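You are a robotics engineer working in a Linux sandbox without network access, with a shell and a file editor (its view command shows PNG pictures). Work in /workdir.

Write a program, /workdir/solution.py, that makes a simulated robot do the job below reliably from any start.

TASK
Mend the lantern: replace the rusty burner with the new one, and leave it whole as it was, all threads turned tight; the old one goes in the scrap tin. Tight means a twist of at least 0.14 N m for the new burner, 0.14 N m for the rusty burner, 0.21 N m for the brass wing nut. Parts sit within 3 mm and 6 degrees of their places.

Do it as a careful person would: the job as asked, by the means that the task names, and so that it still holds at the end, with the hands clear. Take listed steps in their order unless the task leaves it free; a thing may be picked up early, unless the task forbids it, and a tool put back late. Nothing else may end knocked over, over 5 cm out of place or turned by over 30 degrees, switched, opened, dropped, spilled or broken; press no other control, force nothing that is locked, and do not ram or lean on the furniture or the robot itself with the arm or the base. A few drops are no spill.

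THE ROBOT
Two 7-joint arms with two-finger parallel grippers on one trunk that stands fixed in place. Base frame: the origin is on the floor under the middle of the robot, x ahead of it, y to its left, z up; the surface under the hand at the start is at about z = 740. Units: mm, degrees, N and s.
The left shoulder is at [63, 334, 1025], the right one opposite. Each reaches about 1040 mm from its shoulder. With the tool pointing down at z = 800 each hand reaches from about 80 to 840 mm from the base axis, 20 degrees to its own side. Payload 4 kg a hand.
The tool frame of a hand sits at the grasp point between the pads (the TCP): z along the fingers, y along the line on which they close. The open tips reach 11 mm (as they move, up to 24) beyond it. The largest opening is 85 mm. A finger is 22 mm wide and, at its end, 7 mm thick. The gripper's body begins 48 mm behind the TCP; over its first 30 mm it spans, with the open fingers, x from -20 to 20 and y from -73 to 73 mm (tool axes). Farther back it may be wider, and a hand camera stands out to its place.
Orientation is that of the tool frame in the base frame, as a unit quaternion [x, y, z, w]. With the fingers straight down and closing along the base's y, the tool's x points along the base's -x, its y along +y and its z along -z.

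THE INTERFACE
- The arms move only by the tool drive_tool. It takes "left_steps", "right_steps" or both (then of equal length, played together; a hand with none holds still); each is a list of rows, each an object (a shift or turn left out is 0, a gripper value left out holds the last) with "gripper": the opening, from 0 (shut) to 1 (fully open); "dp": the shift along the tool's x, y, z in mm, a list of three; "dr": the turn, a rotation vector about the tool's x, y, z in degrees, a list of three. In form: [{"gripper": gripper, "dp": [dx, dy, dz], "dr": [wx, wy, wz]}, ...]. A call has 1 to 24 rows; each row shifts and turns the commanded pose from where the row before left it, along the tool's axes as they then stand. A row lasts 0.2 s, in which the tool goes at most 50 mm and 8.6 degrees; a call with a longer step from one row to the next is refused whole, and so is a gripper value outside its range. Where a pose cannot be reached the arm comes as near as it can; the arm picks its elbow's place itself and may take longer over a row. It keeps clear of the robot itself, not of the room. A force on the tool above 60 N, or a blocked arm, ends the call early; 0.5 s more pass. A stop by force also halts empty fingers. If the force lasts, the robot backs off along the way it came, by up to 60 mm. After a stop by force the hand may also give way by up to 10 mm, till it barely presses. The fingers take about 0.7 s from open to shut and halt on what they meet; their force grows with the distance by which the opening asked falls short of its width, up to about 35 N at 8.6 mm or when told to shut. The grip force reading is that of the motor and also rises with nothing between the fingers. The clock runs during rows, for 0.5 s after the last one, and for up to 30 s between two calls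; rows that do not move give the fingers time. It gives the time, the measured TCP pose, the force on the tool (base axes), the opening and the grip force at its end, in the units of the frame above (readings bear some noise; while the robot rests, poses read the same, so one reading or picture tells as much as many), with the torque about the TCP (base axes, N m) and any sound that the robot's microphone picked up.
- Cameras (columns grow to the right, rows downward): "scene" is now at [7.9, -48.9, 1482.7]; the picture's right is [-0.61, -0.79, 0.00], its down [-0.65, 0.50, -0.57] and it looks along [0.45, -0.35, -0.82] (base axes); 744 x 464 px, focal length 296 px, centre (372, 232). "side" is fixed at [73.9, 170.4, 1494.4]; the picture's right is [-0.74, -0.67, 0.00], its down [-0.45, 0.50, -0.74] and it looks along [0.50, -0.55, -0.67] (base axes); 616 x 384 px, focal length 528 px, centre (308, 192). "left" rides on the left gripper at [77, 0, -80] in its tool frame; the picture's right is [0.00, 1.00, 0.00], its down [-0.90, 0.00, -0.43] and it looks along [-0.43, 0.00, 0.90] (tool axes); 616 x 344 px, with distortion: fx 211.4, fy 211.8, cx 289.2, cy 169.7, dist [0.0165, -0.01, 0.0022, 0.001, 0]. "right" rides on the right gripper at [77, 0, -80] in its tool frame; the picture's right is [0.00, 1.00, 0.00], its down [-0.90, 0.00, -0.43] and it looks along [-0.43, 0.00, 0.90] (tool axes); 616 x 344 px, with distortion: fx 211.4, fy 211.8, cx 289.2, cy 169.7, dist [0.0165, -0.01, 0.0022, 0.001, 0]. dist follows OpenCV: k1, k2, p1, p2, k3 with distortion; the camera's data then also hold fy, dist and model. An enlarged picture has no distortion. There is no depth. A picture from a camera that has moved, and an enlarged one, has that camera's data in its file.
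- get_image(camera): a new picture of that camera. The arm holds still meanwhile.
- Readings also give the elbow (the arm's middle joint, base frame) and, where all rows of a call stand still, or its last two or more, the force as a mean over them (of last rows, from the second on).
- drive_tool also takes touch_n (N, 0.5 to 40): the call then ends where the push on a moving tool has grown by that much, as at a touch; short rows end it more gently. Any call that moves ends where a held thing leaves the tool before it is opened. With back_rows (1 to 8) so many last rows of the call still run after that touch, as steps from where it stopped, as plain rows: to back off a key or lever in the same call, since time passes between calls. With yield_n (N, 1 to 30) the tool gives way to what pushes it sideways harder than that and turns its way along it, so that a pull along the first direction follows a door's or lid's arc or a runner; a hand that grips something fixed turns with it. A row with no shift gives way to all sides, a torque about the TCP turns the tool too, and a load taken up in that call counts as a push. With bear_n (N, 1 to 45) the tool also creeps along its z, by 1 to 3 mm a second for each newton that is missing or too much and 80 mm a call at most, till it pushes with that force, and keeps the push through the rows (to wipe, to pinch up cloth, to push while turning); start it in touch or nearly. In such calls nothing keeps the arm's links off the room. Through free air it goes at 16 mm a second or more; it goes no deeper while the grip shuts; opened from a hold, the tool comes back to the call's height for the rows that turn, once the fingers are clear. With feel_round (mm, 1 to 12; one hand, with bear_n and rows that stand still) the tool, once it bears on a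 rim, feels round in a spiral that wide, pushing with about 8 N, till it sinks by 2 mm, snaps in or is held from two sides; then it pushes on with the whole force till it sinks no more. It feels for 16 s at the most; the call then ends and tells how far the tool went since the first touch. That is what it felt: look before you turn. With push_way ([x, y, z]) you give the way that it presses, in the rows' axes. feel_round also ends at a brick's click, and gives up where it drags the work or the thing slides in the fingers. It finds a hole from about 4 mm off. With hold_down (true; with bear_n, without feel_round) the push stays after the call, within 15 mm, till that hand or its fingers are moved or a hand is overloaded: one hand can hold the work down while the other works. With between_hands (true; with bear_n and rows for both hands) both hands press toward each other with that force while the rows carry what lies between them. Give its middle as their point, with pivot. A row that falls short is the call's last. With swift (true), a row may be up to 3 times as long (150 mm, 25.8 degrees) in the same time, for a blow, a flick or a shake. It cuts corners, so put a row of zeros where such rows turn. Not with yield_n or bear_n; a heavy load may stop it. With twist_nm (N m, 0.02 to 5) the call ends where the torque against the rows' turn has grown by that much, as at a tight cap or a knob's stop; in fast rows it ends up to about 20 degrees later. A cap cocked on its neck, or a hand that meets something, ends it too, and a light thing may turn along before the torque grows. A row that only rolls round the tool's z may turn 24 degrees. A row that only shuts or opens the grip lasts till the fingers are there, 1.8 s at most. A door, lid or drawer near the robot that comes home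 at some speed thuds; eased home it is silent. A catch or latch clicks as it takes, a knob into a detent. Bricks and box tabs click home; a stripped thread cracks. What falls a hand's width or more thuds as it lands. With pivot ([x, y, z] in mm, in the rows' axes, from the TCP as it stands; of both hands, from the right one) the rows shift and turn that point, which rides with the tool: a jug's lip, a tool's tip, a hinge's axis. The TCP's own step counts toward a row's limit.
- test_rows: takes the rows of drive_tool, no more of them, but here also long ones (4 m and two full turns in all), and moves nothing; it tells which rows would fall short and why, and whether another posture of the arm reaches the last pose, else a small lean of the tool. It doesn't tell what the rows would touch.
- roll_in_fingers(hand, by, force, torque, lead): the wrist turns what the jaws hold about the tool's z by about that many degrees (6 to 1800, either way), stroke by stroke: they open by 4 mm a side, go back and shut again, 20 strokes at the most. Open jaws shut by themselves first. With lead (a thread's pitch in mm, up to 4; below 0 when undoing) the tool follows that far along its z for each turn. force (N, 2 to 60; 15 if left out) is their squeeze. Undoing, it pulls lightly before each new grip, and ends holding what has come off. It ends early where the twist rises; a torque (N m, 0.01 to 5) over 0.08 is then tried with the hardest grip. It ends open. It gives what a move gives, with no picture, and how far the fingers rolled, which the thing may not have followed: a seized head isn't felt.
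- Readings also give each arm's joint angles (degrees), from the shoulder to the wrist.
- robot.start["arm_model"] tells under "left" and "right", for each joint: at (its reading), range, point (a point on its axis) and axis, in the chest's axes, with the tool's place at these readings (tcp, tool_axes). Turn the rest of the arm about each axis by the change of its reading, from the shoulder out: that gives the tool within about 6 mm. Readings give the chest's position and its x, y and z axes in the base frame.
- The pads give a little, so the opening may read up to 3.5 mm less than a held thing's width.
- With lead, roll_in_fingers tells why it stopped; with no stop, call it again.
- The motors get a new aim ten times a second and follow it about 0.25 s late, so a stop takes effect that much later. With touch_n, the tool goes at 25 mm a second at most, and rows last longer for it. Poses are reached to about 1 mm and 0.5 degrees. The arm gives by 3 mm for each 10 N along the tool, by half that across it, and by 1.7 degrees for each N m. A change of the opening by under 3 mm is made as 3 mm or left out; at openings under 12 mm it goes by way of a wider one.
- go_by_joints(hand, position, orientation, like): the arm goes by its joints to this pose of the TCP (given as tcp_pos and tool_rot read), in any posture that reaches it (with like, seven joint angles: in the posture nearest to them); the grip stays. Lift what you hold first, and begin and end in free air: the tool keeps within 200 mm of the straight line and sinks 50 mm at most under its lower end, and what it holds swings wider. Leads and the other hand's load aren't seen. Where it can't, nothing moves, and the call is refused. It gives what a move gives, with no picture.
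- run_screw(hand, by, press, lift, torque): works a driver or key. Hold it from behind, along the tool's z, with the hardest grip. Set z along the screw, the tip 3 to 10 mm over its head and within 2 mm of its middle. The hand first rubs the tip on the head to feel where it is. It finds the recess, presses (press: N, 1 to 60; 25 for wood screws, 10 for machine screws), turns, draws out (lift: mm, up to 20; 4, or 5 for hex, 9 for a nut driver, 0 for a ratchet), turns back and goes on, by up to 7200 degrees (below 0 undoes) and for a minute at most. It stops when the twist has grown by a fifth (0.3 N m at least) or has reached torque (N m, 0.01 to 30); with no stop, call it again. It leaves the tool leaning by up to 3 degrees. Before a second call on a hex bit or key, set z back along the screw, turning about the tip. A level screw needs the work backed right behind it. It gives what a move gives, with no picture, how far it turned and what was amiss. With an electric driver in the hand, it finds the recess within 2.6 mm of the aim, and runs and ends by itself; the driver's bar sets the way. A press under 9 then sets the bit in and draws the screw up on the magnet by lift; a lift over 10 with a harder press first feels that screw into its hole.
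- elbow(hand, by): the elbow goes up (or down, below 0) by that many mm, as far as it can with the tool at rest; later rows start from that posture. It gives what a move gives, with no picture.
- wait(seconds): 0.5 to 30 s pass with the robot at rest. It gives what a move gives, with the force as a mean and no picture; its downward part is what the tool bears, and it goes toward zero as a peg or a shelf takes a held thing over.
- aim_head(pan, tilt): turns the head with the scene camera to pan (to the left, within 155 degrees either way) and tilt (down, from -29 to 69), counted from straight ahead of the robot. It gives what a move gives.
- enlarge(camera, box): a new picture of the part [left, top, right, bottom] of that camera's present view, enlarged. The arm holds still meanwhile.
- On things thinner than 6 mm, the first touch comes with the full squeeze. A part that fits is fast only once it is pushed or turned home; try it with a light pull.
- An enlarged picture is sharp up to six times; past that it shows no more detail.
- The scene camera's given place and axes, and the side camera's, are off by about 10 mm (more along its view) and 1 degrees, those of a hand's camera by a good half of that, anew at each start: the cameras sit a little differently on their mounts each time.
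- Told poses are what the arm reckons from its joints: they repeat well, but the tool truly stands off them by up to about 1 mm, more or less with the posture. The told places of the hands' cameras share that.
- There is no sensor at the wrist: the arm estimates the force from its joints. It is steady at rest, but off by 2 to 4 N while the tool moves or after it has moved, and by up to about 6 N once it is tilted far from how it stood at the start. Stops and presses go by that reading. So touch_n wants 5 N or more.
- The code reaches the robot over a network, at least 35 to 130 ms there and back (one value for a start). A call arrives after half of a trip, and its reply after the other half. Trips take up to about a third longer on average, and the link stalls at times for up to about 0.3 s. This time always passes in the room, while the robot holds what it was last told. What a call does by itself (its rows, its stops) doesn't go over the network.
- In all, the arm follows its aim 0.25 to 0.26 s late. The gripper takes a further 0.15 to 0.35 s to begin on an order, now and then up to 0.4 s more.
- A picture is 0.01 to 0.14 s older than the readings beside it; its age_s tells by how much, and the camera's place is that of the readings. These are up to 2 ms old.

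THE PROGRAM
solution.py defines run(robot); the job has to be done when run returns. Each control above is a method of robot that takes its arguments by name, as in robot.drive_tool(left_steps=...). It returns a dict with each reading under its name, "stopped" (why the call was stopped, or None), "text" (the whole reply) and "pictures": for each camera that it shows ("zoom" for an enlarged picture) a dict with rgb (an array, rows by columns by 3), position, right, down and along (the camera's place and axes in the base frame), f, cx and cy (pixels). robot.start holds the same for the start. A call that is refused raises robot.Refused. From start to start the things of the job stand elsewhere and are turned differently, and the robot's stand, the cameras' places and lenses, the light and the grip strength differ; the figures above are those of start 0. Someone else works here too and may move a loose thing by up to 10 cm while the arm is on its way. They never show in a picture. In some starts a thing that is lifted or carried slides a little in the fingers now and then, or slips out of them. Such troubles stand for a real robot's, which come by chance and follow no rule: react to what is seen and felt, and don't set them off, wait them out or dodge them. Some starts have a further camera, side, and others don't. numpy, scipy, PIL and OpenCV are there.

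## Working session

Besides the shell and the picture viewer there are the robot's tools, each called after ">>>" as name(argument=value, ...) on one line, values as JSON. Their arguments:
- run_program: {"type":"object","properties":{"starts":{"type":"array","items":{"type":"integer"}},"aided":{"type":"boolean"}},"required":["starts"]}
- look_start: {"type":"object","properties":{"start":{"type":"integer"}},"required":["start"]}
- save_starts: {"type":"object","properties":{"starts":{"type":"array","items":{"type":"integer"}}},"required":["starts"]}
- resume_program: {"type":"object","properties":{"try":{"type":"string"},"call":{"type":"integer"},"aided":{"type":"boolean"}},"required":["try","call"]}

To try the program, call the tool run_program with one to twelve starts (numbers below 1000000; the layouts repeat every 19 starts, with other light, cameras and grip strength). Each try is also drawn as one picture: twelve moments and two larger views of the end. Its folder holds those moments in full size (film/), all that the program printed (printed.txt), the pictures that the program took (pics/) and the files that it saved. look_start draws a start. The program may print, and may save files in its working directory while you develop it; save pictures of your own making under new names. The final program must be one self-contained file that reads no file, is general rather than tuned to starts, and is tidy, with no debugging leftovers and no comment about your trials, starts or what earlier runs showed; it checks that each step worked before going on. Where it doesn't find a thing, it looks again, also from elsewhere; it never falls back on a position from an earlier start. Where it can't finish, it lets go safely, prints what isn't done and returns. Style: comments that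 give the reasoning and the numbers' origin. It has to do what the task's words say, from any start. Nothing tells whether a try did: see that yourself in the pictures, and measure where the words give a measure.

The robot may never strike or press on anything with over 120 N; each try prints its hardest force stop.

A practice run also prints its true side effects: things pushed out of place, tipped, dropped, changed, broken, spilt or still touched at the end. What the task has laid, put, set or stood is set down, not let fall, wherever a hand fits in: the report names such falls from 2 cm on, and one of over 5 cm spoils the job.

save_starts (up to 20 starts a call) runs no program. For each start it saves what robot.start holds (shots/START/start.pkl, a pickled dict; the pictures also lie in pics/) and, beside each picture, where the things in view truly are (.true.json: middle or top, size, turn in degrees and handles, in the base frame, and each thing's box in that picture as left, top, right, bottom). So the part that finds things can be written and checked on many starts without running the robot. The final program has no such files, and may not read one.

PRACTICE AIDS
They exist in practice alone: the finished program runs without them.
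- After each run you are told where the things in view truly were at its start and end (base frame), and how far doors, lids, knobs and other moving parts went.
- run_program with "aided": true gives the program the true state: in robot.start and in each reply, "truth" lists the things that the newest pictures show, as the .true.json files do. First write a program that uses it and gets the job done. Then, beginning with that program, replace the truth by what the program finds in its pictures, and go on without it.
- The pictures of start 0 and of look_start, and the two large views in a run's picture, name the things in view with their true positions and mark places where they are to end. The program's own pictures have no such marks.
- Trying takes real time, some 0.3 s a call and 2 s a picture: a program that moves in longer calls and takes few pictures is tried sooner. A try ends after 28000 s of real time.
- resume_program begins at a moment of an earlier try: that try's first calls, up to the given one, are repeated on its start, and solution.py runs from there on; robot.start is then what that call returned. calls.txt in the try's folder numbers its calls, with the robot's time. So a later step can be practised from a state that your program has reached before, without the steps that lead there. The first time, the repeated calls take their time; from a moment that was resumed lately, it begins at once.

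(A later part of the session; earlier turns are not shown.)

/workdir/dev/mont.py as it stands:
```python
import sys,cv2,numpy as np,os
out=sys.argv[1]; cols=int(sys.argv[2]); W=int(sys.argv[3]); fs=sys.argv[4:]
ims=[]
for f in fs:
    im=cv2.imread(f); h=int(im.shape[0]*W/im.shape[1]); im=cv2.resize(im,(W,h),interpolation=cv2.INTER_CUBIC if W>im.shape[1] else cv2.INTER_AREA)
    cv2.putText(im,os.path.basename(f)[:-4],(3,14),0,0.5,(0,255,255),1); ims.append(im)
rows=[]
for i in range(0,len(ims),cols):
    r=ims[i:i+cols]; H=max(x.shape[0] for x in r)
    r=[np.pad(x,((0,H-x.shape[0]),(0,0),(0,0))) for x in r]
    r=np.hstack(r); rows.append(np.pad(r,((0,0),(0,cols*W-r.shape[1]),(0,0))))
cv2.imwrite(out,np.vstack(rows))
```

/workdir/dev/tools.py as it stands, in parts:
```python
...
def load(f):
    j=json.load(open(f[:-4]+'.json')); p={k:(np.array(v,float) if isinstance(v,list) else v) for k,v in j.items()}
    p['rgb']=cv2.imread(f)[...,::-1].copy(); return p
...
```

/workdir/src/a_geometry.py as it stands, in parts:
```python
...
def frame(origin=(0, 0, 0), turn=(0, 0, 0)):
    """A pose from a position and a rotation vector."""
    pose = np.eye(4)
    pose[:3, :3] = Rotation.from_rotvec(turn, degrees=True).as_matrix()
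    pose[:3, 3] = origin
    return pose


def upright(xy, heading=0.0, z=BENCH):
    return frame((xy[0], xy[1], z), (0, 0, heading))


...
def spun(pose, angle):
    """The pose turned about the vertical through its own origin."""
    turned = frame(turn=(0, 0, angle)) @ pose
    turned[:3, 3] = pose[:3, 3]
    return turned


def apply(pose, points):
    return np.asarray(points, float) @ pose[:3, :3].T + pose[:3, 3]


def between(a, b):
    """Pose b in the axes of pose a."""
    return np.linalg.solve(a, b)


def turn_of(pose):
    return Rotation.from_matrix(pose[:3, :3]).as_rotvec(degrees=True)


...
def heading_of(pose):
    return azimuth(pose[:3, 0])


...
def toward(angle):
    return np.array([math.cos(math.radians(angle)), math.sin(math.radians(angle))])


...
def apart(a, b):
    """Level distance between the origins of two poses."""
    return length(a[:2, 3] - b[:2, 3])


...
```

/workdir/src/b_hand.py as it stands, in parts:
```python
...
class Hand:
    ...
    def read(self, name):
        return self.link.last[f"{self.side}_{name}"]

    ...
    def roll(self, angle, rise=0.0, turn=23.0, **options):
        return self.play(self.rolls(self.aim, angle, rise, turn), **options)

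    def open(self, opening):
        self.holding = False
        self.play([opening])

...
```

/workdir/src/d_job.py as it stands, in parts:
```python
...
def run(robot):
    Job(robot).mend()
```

View /workdir/tmp/m1.png

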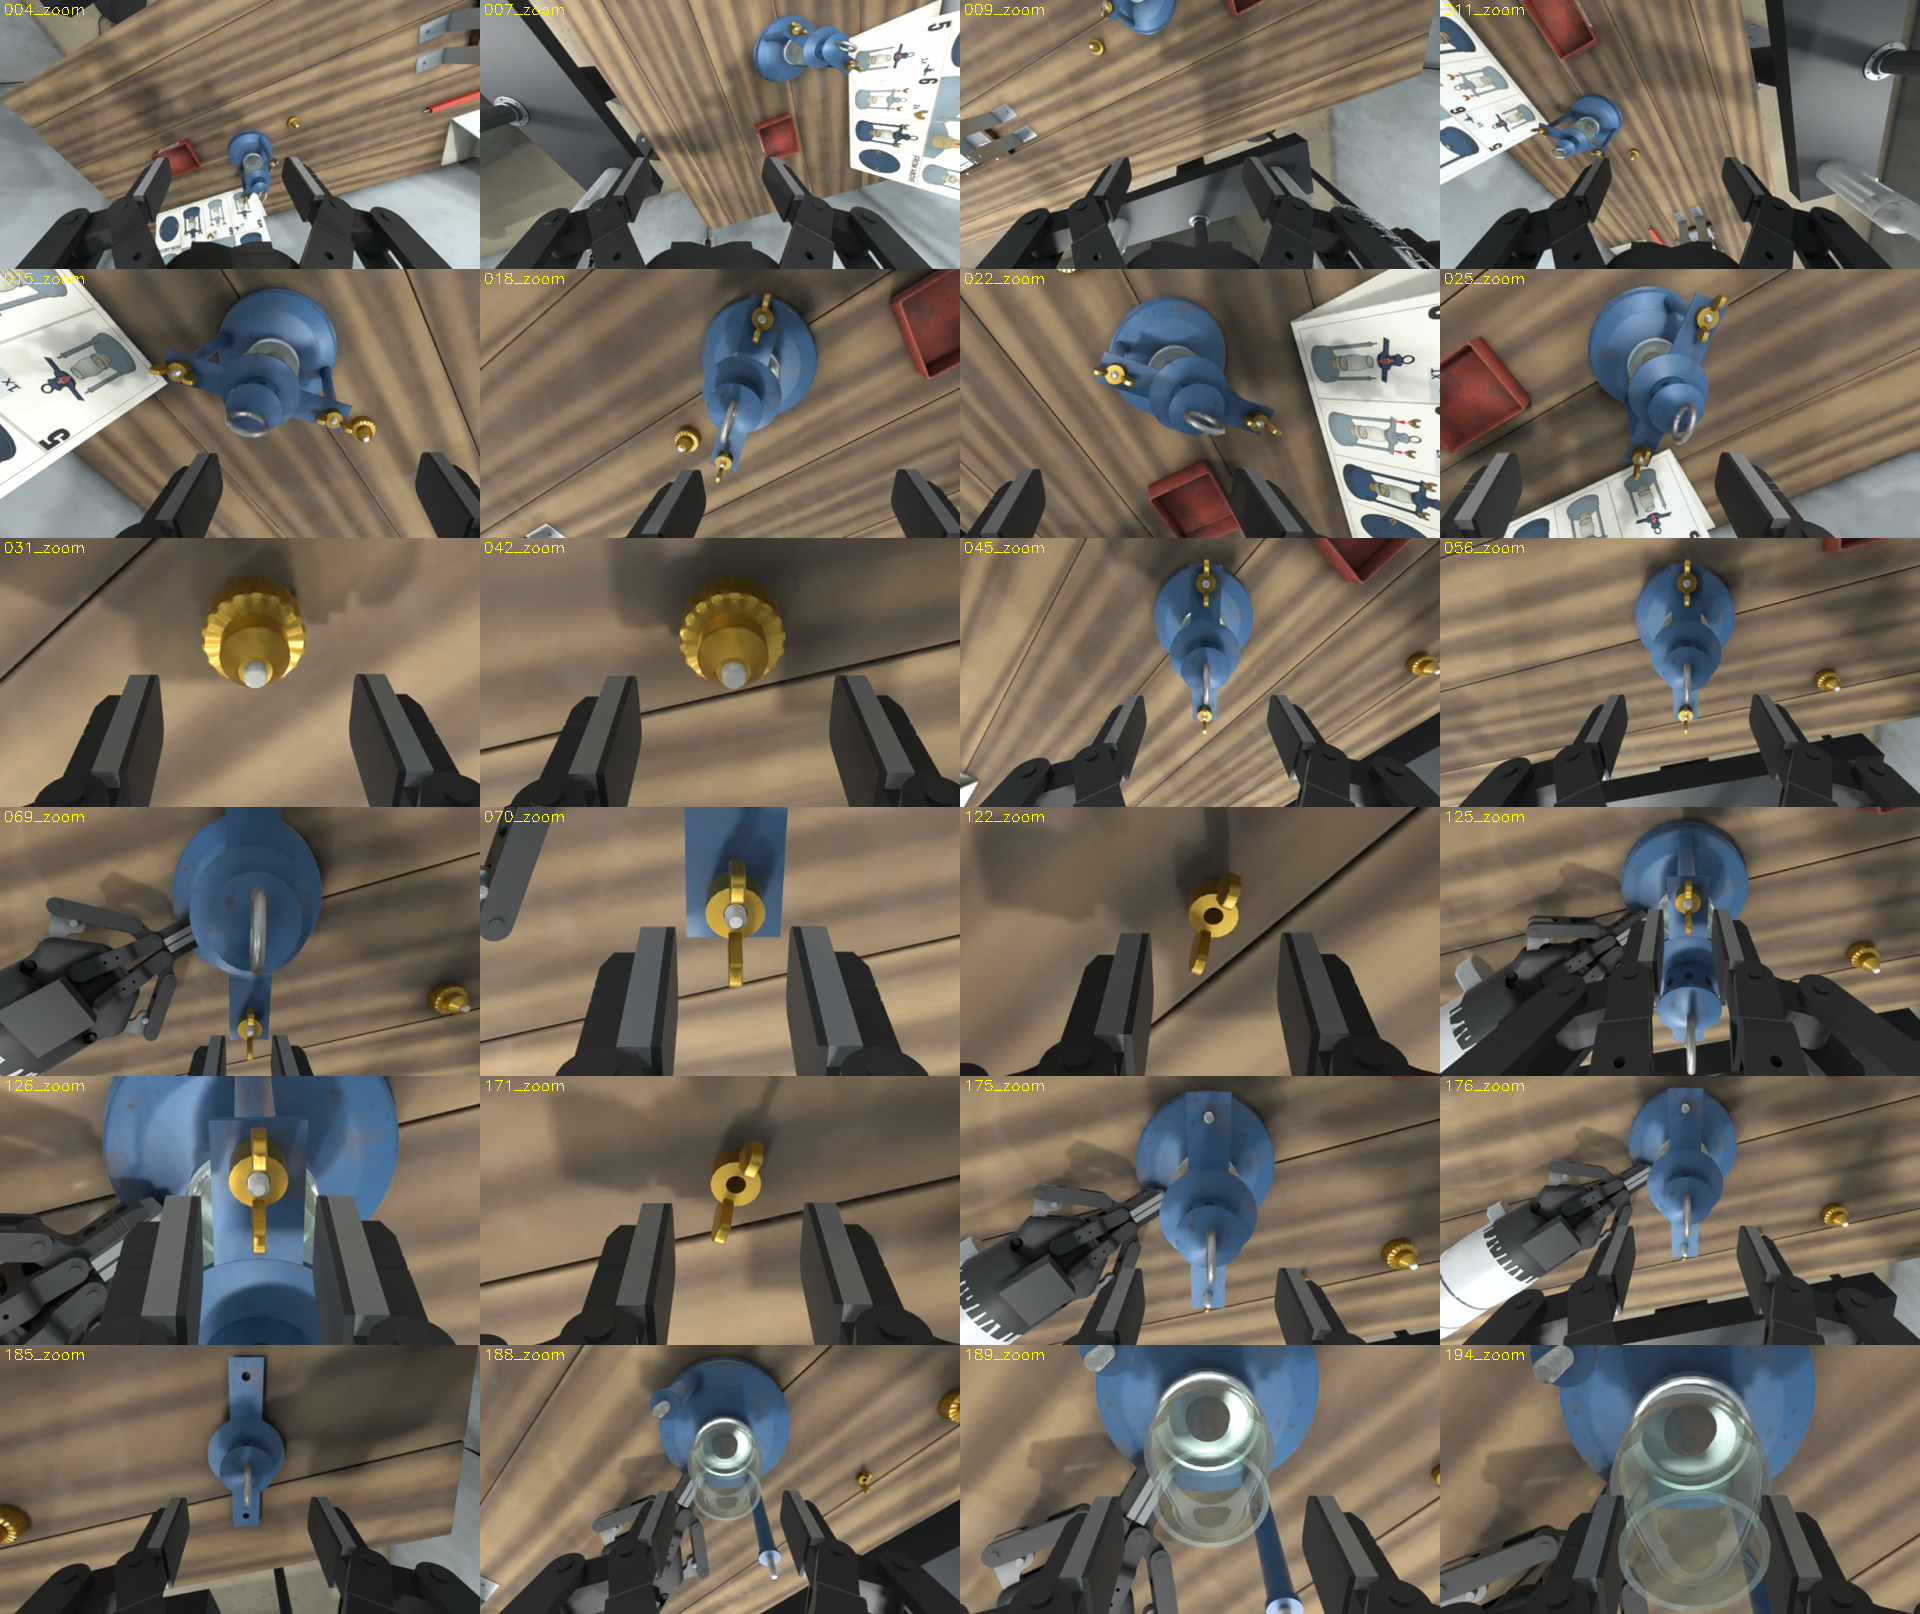

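View /workdir/tmp/m2.png

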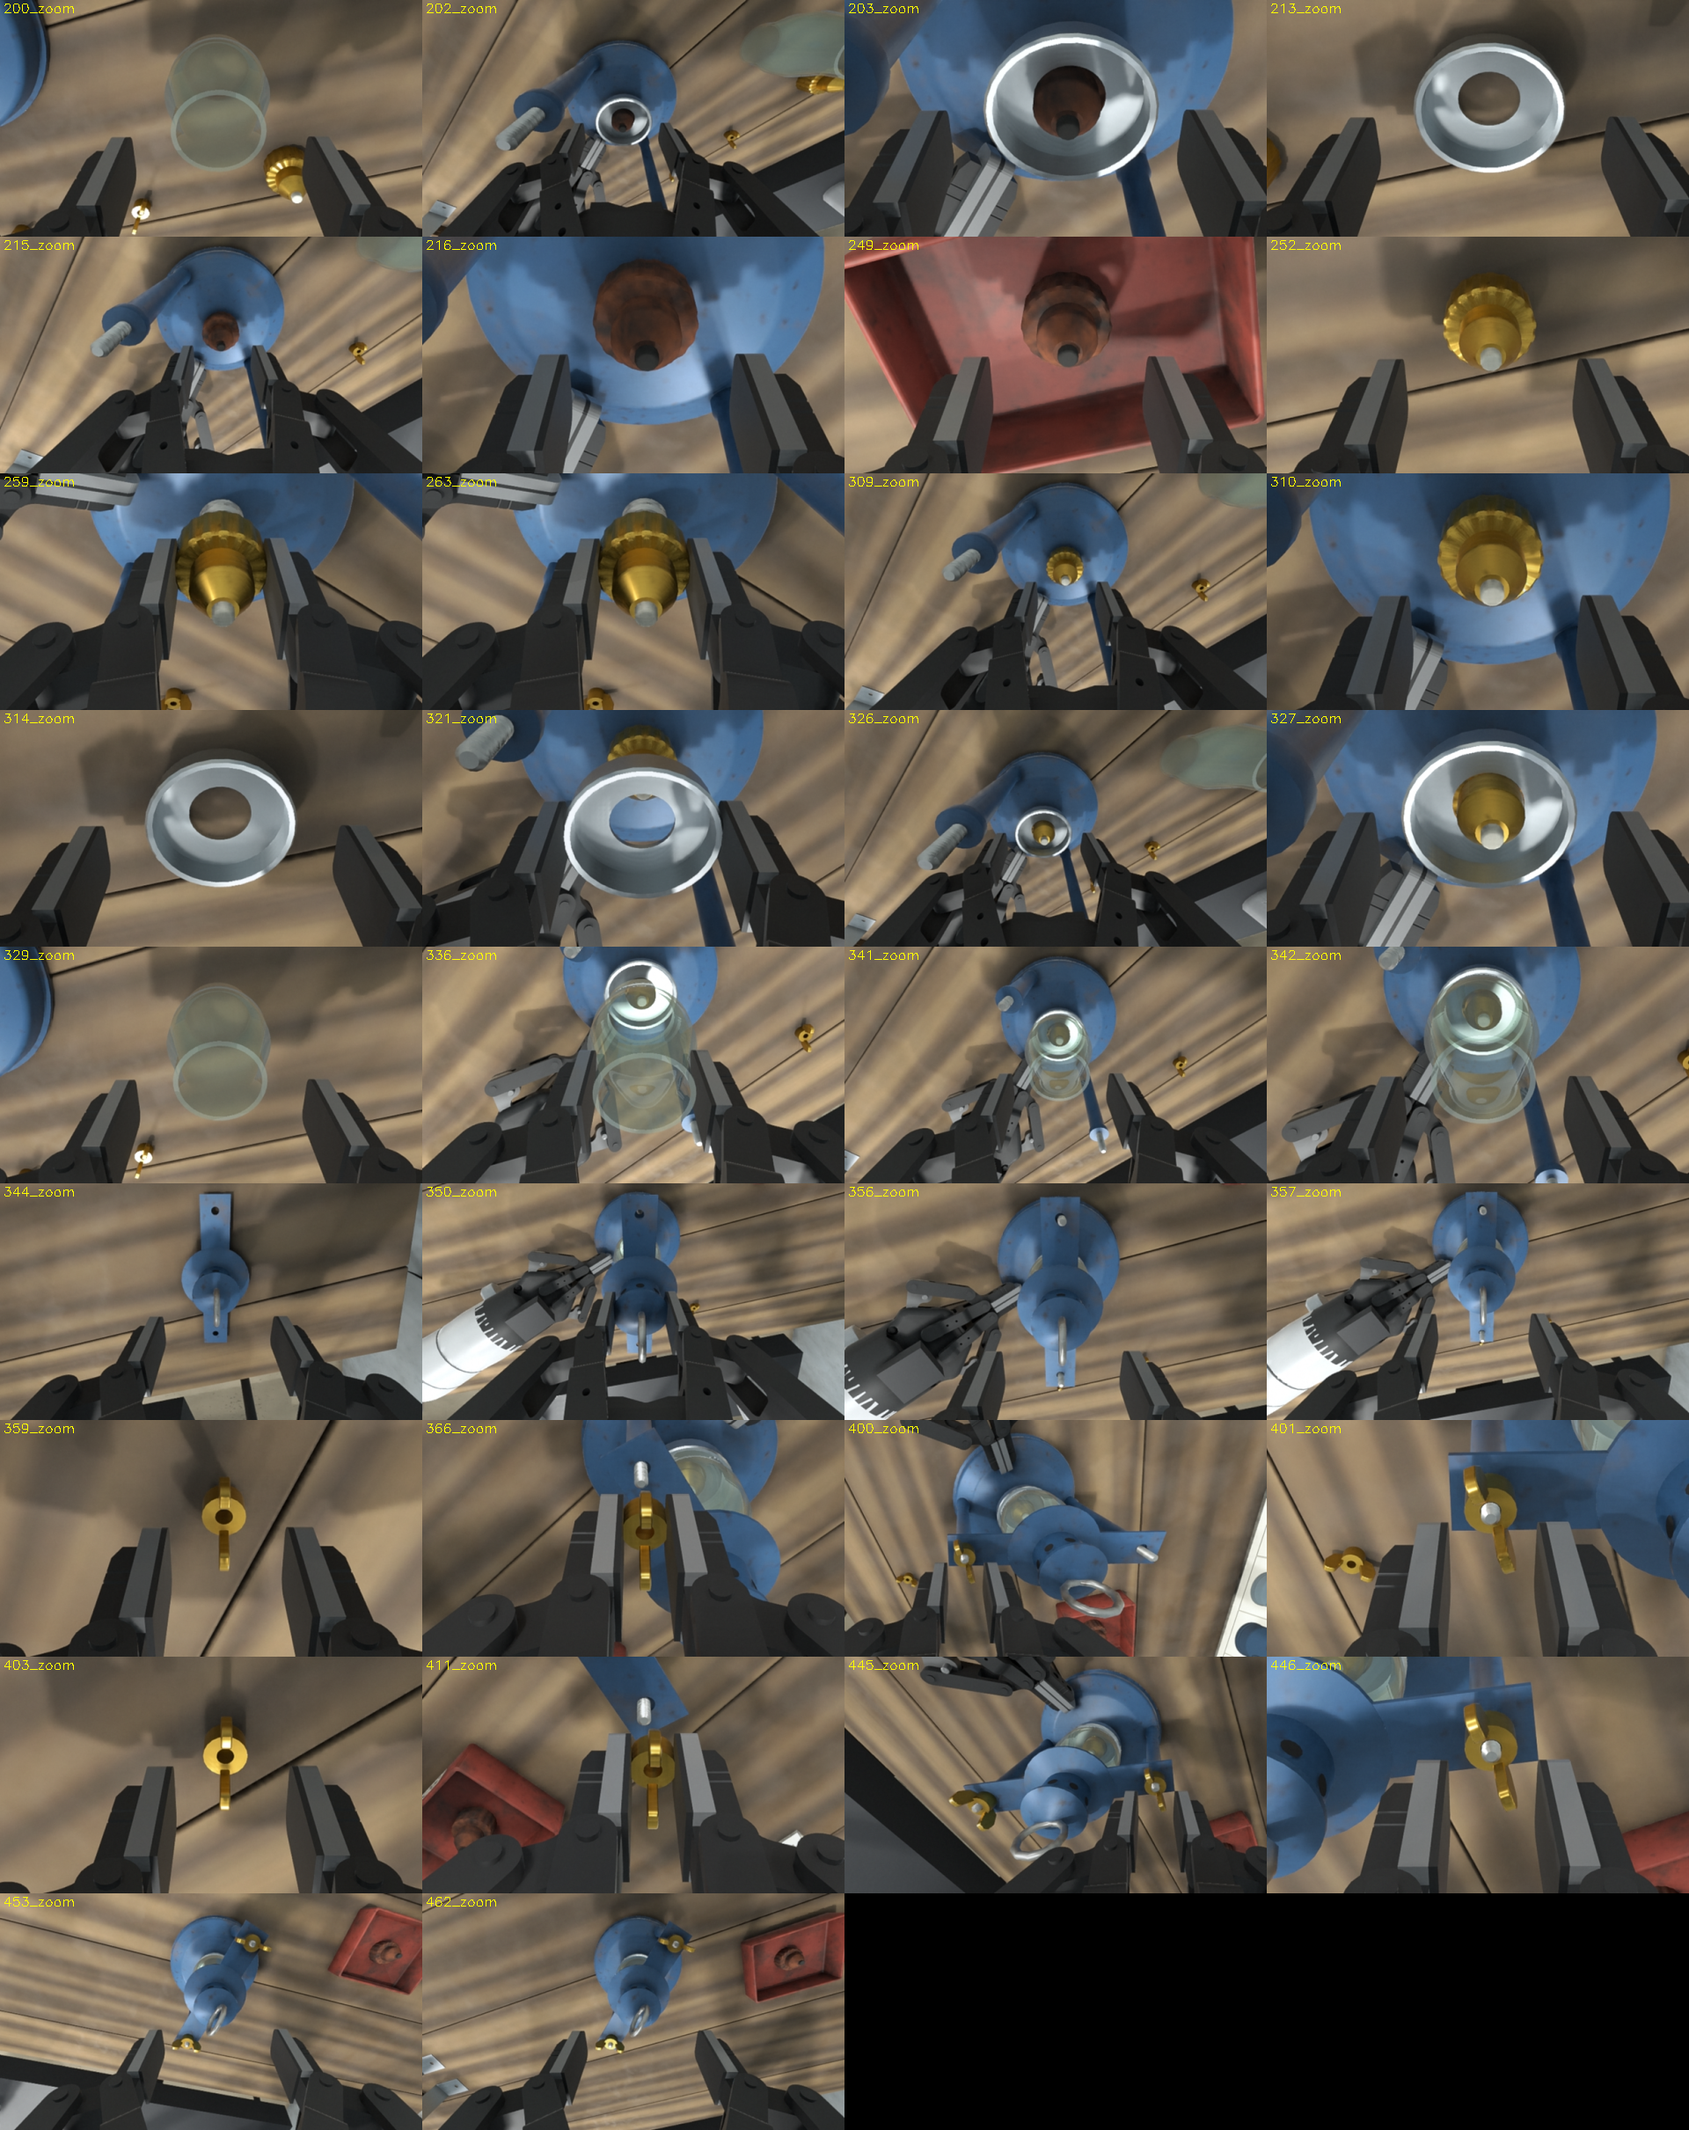

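```bash
cd /workdir; python - <<'EOF'
import glob,subprocess
fs=[]
for r in sorted(glob.glob('runs/031_*')+glob.glob('runs/034_*')):
    z=sorted(glob.glob(r+'/pics/*_zoom.png'))
    import pickle
    s=pickle.load(open(r+'/shots.pkl','rb'))
    g=[i for i,d in enumerate(s) if d['name']=='globe' and 'on_bench' in d['where']]
    n=[i for i,d in enumerate(s) if d['name']=='near nut' and 'on_bench' in d['where']]
    print(r,len(z),len(s))
    fs+=[z[1],z[6],z[g[0]] if g else z[0],z[n[0]]]
subprocess.run(['python','dev/mont.py','tmp/m1.png','8','250']+fs)
EOF
```

```text
runs/031_start0 32 32
runs/031_start10 36 36
runs/031_start12 35 35
runs/031_start13 30 30
runs/031_start4 30 30
runs/031_start6 10 10Traceback (most recent call last):
  File "<stdin>", line 10, in <module>
IndexError: list index out of range
```

View /workdir/tmp/m1.png

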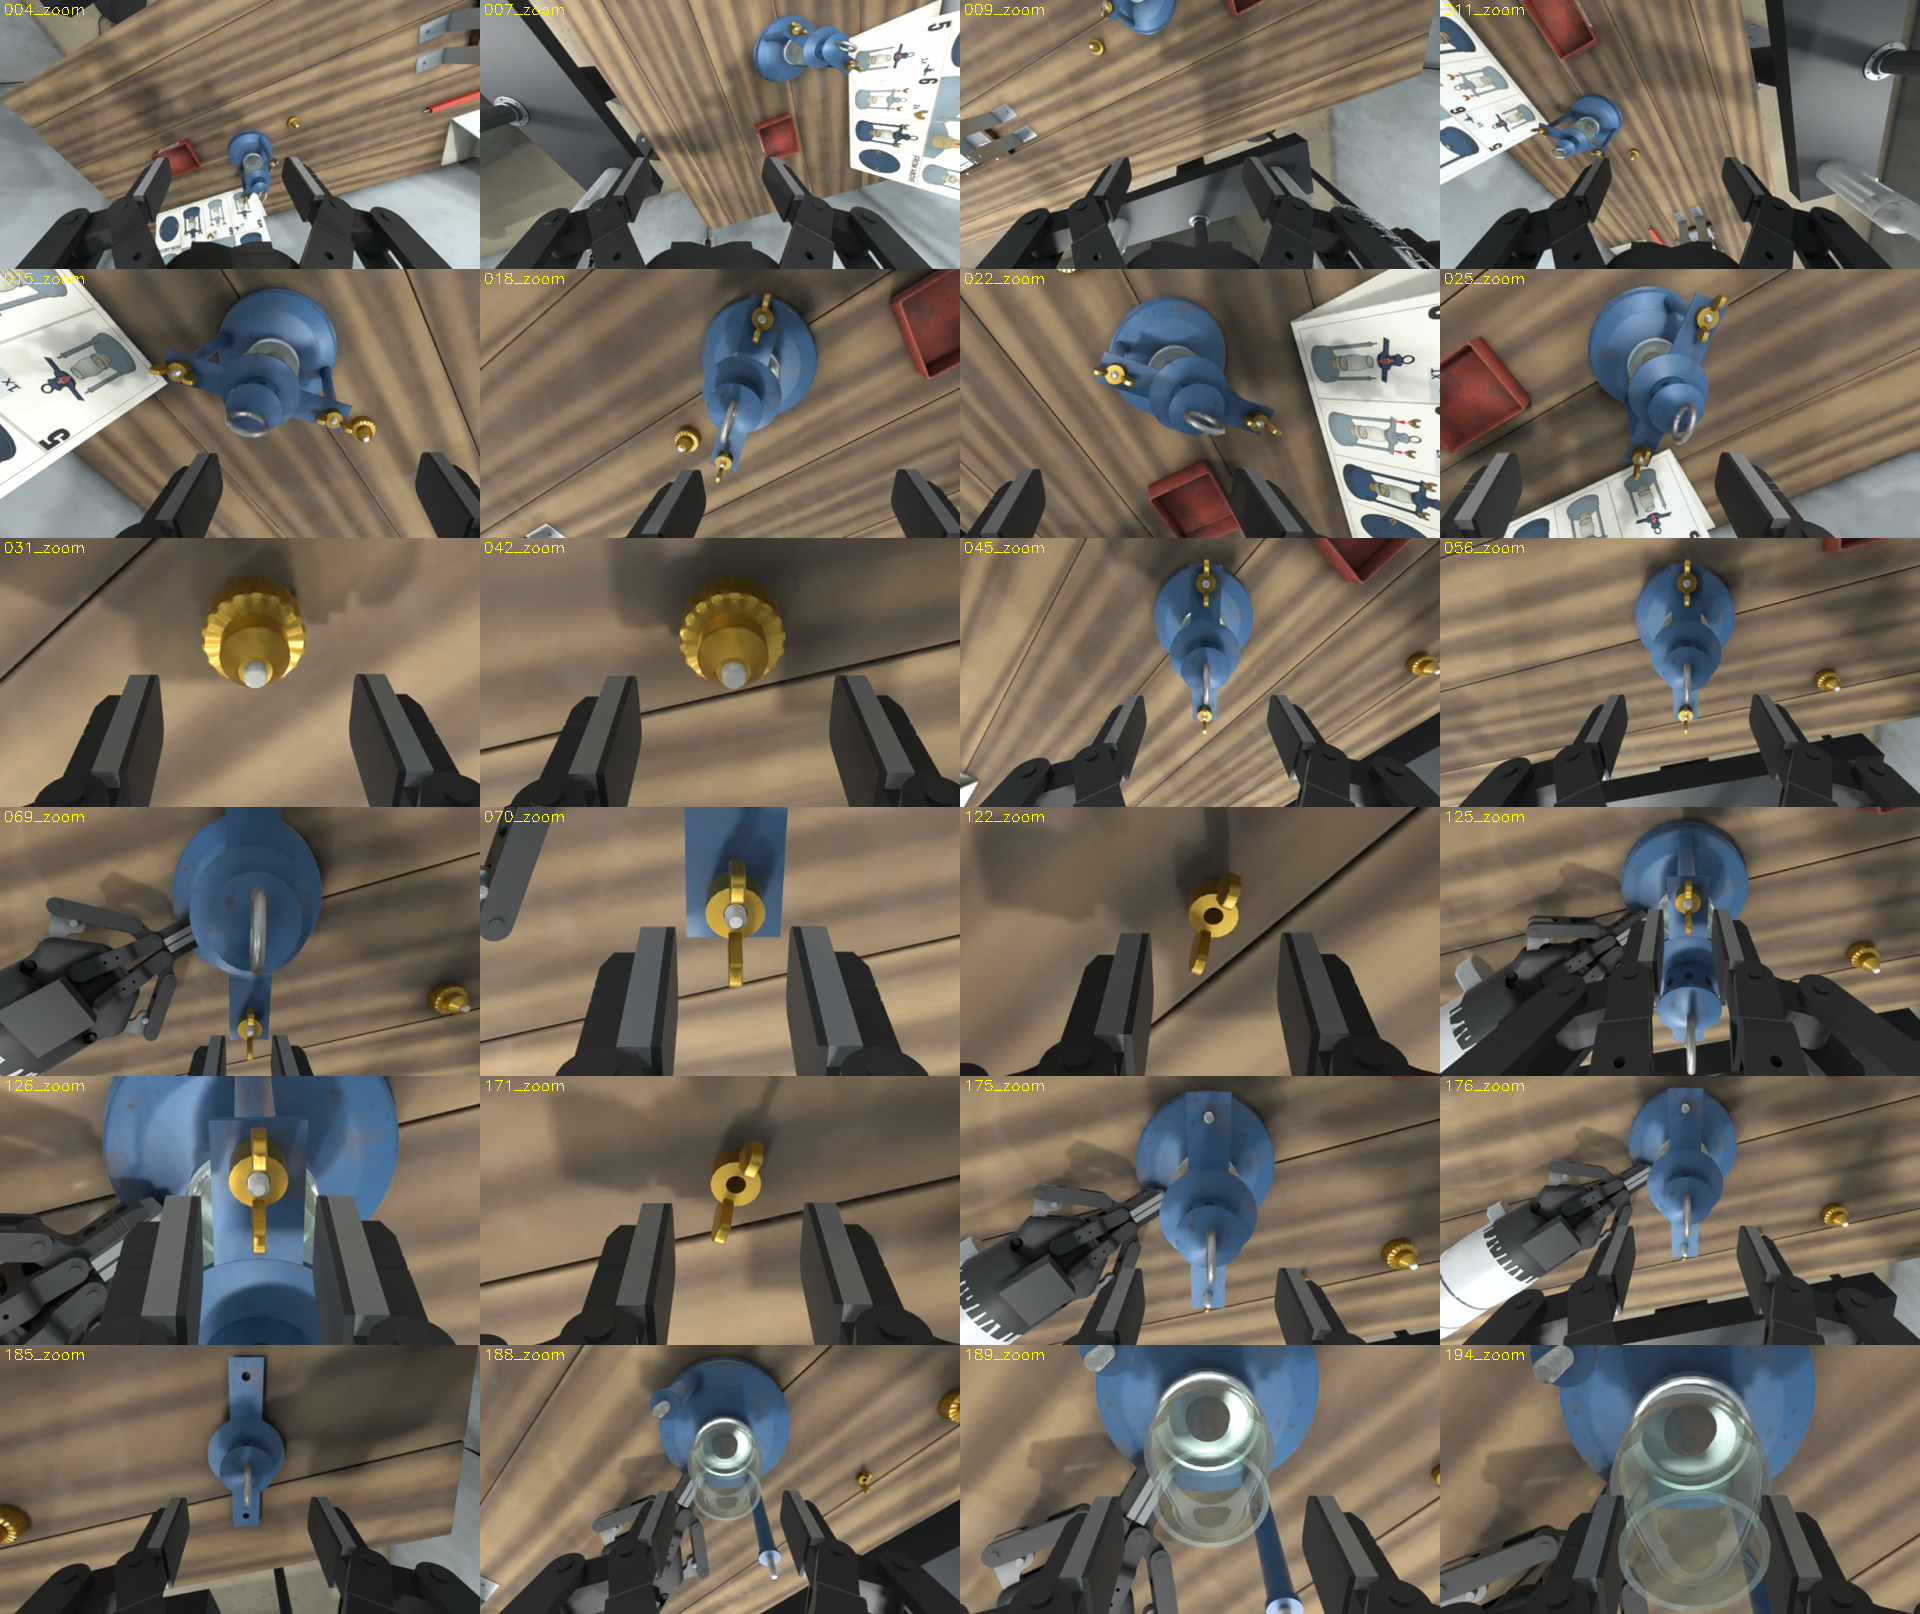

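```bash
cd /workdir; python - <<'EOF' && echo ok
import glob,subprocess,pickle
fs=[]
for r in sorted(glob.glob('runs/031_*')+glob.glob('runs/034_*')):
    z=sorted(glob.glob(r+'/pics/*_zoom.png'))
    s=pickle.load(open(r+'/shots.pkl','rb'))
    g=[i for i,d in enumerate(s) if d['name']=='globe' and 'on_bench' in d['where']]
    n=[i for i,d in enumerate(s) if d['name']=='near nut' and 'on_bench' in d['where']]
    fs+=[z[1],z[6],z[g[0]] if g else z[0],z[n[0]] if n else z[-1]]
subprocess.run(['python','dev/mont.py','tmp/m3.png','8','250']+fs,check=True)
EOF
```

```text
ok
```

View /workdir/tmp/m3.png

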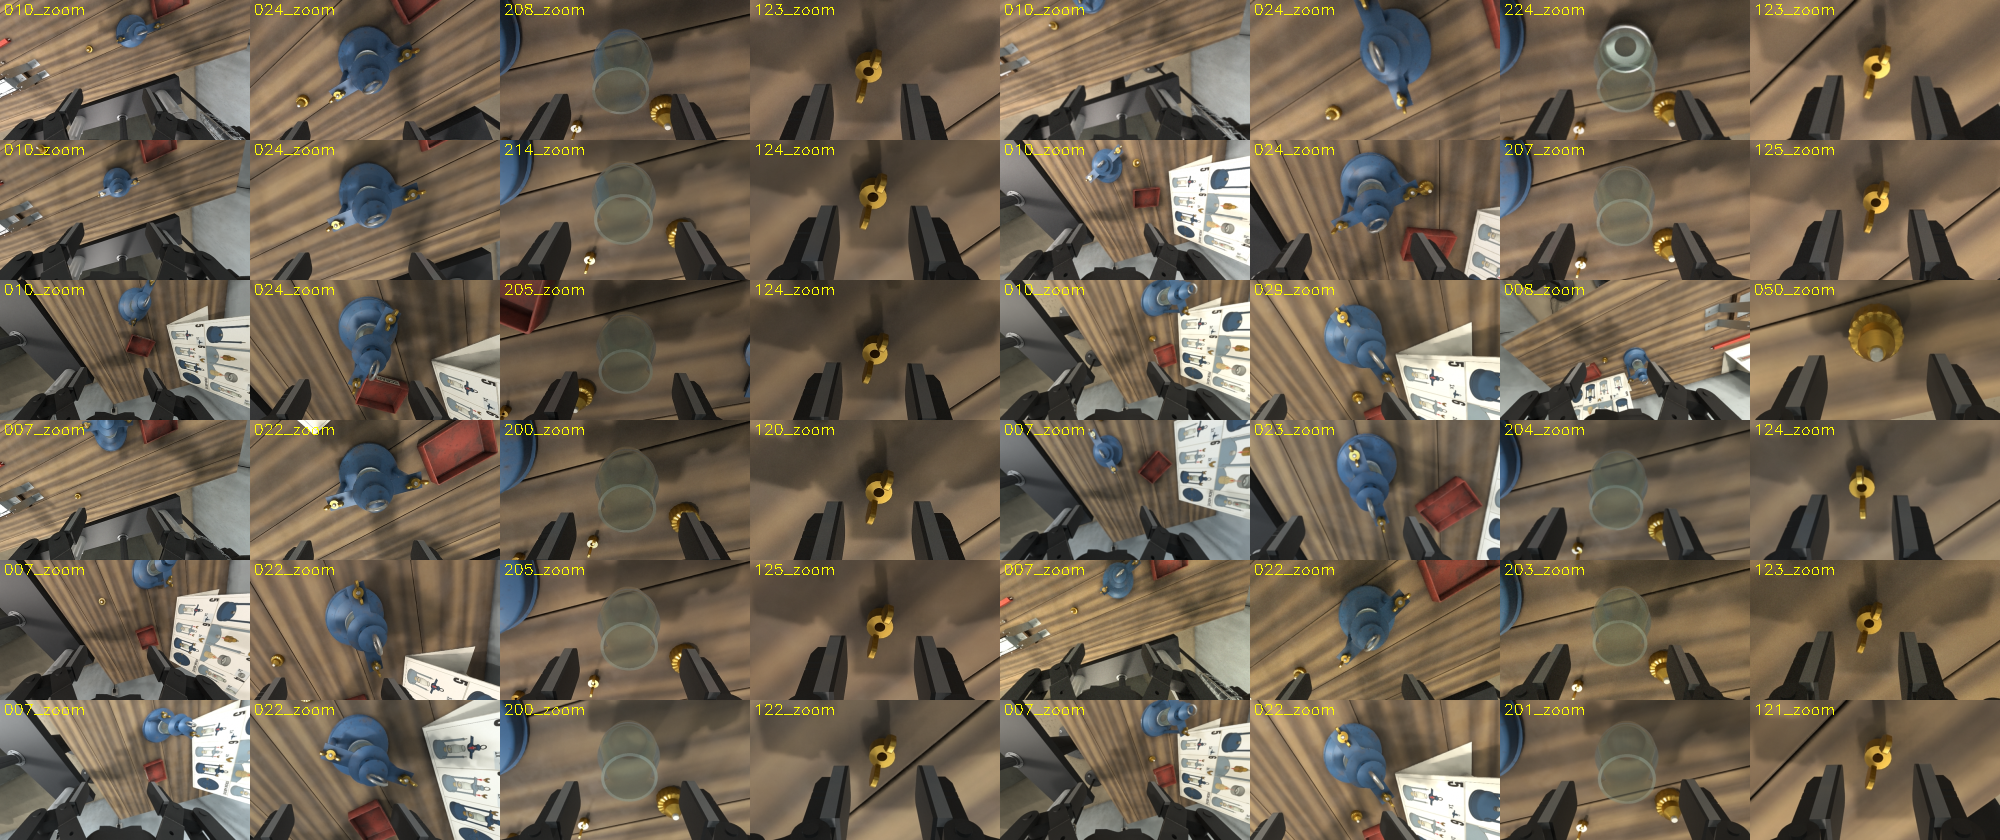

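```bash
cd /workdir; cat > src/c_1shapes.py <<'EOF'


# ---------------------------------------------------------------- shapes, as the camera sees them

class Solid:
    """A closed surface from a grid of points that wraps round both ways, kept as faces and as edges."""

    def __init__(self, grid, colour):
        self.grid, self.colour = grid, colour
        below, beside = np.roll(grid, -1, 0), np.roll(grid, -1, 1)
        across = np.roll(below, -1, 1)
        normals = np.cross(across - grid, below - beside)
        normals *= np.sign(np.sum(normals * grid)) / np.linalg.norm(normals, axis=2, keepdims=True)
        self.faces = np.stack([grid, beside, across, grid, across, below], 2).reshape(-1, 3, 3)
        self.normals = np.repeat(normals.reshape(-1, 3), 2, 0)
        self.edges = np.stack([grid, beside, grid, below], 2).reshape(-1, 2, 3)
        self.sides = np.stack([normals, np.roll(normals, 1, 0), normals, np.roll(normals, 1, 1)], 2).reshape(-1, 2, 3)
        self.sharp = np.sum(self.sides[:, 0] * self.sides[:, 1], axis=1) < math.cos(math.radians(40))

    def moved(self, pose):
        return Solid(apply(pose, self.grid), self.colour)


def lathe(colour, *profile, sides=32):
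    """A turned part from a closed outline of (radius, height) pairs."""
    rings = [[(*(max(r, 0.01) * toward(360 * i / sides)), z) for i in range(sides)] for r, z in profile]
    return Solid(np.array(rings), colour)


def slab(colour, corners, thickness):
    """A plate with these corners, lying on its z = 0."""
    corners = np.array(corners, float)
    middle = corners.mean(axis=0) + 0.001 * (corners - corners.mean(axis=0))
    rings = zip((middle, corners, corners, middle), (0, 0, thickness, thickness))
    return Solid(np.array([np.column_stack([ring, np.full(len(ring), z)]) for ring, z in rings]), colour)


def oblong(half_x, half_y):
    return [(half_x, half_y), (-half_x, half_y), (-half_x, -half_y), (half_x, -half_y)]


def both_ends(*solids):
    return [solid.moved(frame(turn=(0, 0, turn))) for solid in solids for turn in (0, 180)]


def burner(metal, wick):
    return [lathe(metal, (0, 0), (16.5, 0), (16.5, 16), (11, 16), (11, 27), (5, 33), (0, 33)),
            lathe(wick, (0, 33), (3, 33), (3, 38), (0, 38), sides=16)]


AT_POST = frame((60, 0, 0))
SHAPES = {
    "lantern": [lathe("blue", (0, 0), (72, 0), (72, 25), (50, 37), (20, 41), (0, 41), sides=64),
                lathe("steel", (0, 41), (9, 41), (9, 52), (0, 52)),
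                *both_ends(lathe("blue", (0, 30), (6, 30), (6, 140), (7.5, 140), (7.5, 144), (0, 144), sides=16).moved(AT_POST),
                           lathe("steel", (0, 144), (2.5, 144), (2.5, 159), (0, 159), sides=16).moved(AT_POST))],
    "hood": [lathe("blue", (0, 0), (24.5, 0), (24.5, 8), (31, 8), (31, 10), (16, 24), (16, 38), (19, 38), (19, 40), (0, 46)),
             slab("blue", oblong(72, 12), 2).moved(frame((0, 0, 8))),
             *both_ends(lathe("hole", (0, 9.9), (3.5, 9.9), (3.5, 10.1), (0, 10.1), sides=16).moved(AT_POST)),
             lathe("steel", *(np.array([12, 0]) + 1.8 * toward(a) for a in range(0, 360, 36)), sides=24)
             .moved(frame((0, 0, 60), (90, 0, 0)))],
    "globe": [lathe("glass", (19, 0), (21, 0), (28, 36), (21, 82), (19, 82), (26, 36))],
    "cup": [lathe("steel", (12, 0), (27, 0), (27, 13), (25, 13), (25, 2), (12, 2))],
    "burner": burner("brass", "steel"),
    "rusty": burner("rust", "dark"),
    "nut": [lathe("brass", (3, 0), (7, 0), (7, 9), (3, 9)),
            *both_ends(slab("brass", [(6, 2), (15.5, 12), (15.5, 18), (11, 20), (6, 9)], 3).moved(frame((0, 1.5, 0), (90, 0, 0))))],
    "tin": [Solid(np.array([[(x, y, z) for x, y in oblong(65 - inset, 50 - inset)]
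                            for inset, z in ((0, 0), (0, 35), (3, 35), (3, 4))], float), "red"),
            slab("red", oblong(62, 47), 4)],
}
EOF
cat > dev/data.py <<'EOF'
import sys, glob, pickle, os
import numpy as np, cv2
os.chdir('/workdir')
for f in ['src/a_geometry.py', 'src/b_hand.py'] + sorted(glob.glob('src/c_*.py')) + ['src/d_job.py']:
    exec(compile(open(f).read(), f, 'exec'), globals())
TN = {"nut": "wing nut", "hood": "lantern hood", "globe": "glass globe", "cup": "globe cup", "rusty": "rusty burner",
      "burner": "new burner", "lantern": "lantern tank", "tin": "scrap tin"}

def load(run):
    shots = pickle.load(open(run + '/shots.pkl', 'rb'))
    files = sorted(glob.glob(run + '/pics/*_zoom.png'))
    for d, f in zip(shots, files):
        d['file'] = f; d['run'] = run
        d['tool'] = frame(d['last']['right_tcp_pos'], Rotation.from_quat(d['last']['right_tool_rot']).as_rotvec(degrees=True))
    return shots

def picture(d):
    return dict(d['cam'], rgb=cv2.imread(d['file'])[..., ::-1].copy())

def trues(d, shape):
    return [upright(t['centre'], t['yaw'], t['foot_top_z'][0]) for t in d['truth'] or [] if TN[shape] in t['name'] and 'centre' in t]

def true(d, shape, near=None):
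    c = trues(d, shape)
    if not c: return None
    if near is not None:
        c.sort(key=lambda p: apart(p, near))
        return spun(c[0], 180 * round((heading_of(near) - heading_of(c[0])) / 180))
    return c[0]

def mont(ims, out, cols, W=None):
    if W: ims = [cv2.resize(i, (W, int(i.shape[0] * W / i.shape[1])), interpolation=cv2.INTER_AREA if W < i.shape[1] else cv2.INTER_CUBIC) for i in ims]
    H = max(i.shape[0] for i in ims); W = max(i.shape[1] for i in ims)
    ims = [np.pad(i, ((0, H - i.shape[0]), (0, W - i.shape[1]), (0, 0))) for i in ims]
    ims += [np.zeros_like(ims[0])] * (-len(ims) % cols)
    cv2.imwrite(out, np.vstack([np.hstack(ims[i:i + cols]) for i in range(0, len(ims), cols)]))
RUNS = sorted(glob.glob('runs/031_*') + glob.glob('runs/034_*'))
EOF
python - <<'EOF'
import sys; sys.path.insert(0,'dev')
from data import *
np.set_printoptions(precision=2,suppress=True,linewidth=200)
import json
for r in RUNS[::2]:
    s=load(r)
    out=[]
    for d in s[:12:2]:
        c=d['cam']; C=np.eye(4); C[:3,:3]=np.column_stack([c['right'],c['down'],c['along']]); C[:3,3]=c['position']
        m=between(d['tool'],C)
        out.append(np.r_[m[:3,3],turn_of(m)])
    j=json.load(open(r+'/pics/000_right.json'))
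    print(r,np.mean(out,0),np.std(out,0),{k:j[k] for k in ('f','cx','cy')}, s[0]['cam']['f'])
EOF
```

```text
runs/031_start0 [ 77.17   0.35 -79.9  -19.97 -19.98  88.32] [0.88 0.77 0.23 0.05 0.02 0.07] {'f': 211.4, 'cx': 289.2, 'cy': 169.7} 200.8
runs/031_start12 [ 77.34   0.03 -80.   -19.98 -19.97  88.27] [0.87 0.8  0.22 0.07 0.05 0.06] {'f': 211.4, 'cx': 289.2, 'cy': 169.7} 200.8
runs/031_start4 [ 77.3   -0.2  -79.82 -19.97 -20.02  88.31] [1.03 0.94 0.16 0.1  0.05 0.06] {'f': 211.4, 'cx': 289.2, 'cy': 169.7} 200.8
runs/034_start1 [ 77.2    0.15 -79.72 -20.01 -19.98  88.28] [0.73 0.71 0.12 0.09 0.06 0.1 ] {'f': 211.4, 'cx': 289.2, 'cy': 169.7} 200.8
runs/034_start17 [ 77.26   0.27 -79.88 -19.96 -20.    88.25] [0.99 0.92 0.48 0.11 0.06 0.03] {'f': 211.4, 'cx': 289.2, 'cy': 169.7} 200.8
runs/034_start3 [ 76.77  -0.26 -79.91 -19.96 -20.01  88.42] [0.75 0.87 0.17 0.07 0.05 0.04] {'f': 211.4, 'cx': 289.2, 'cy': 169.7} 200.8
```

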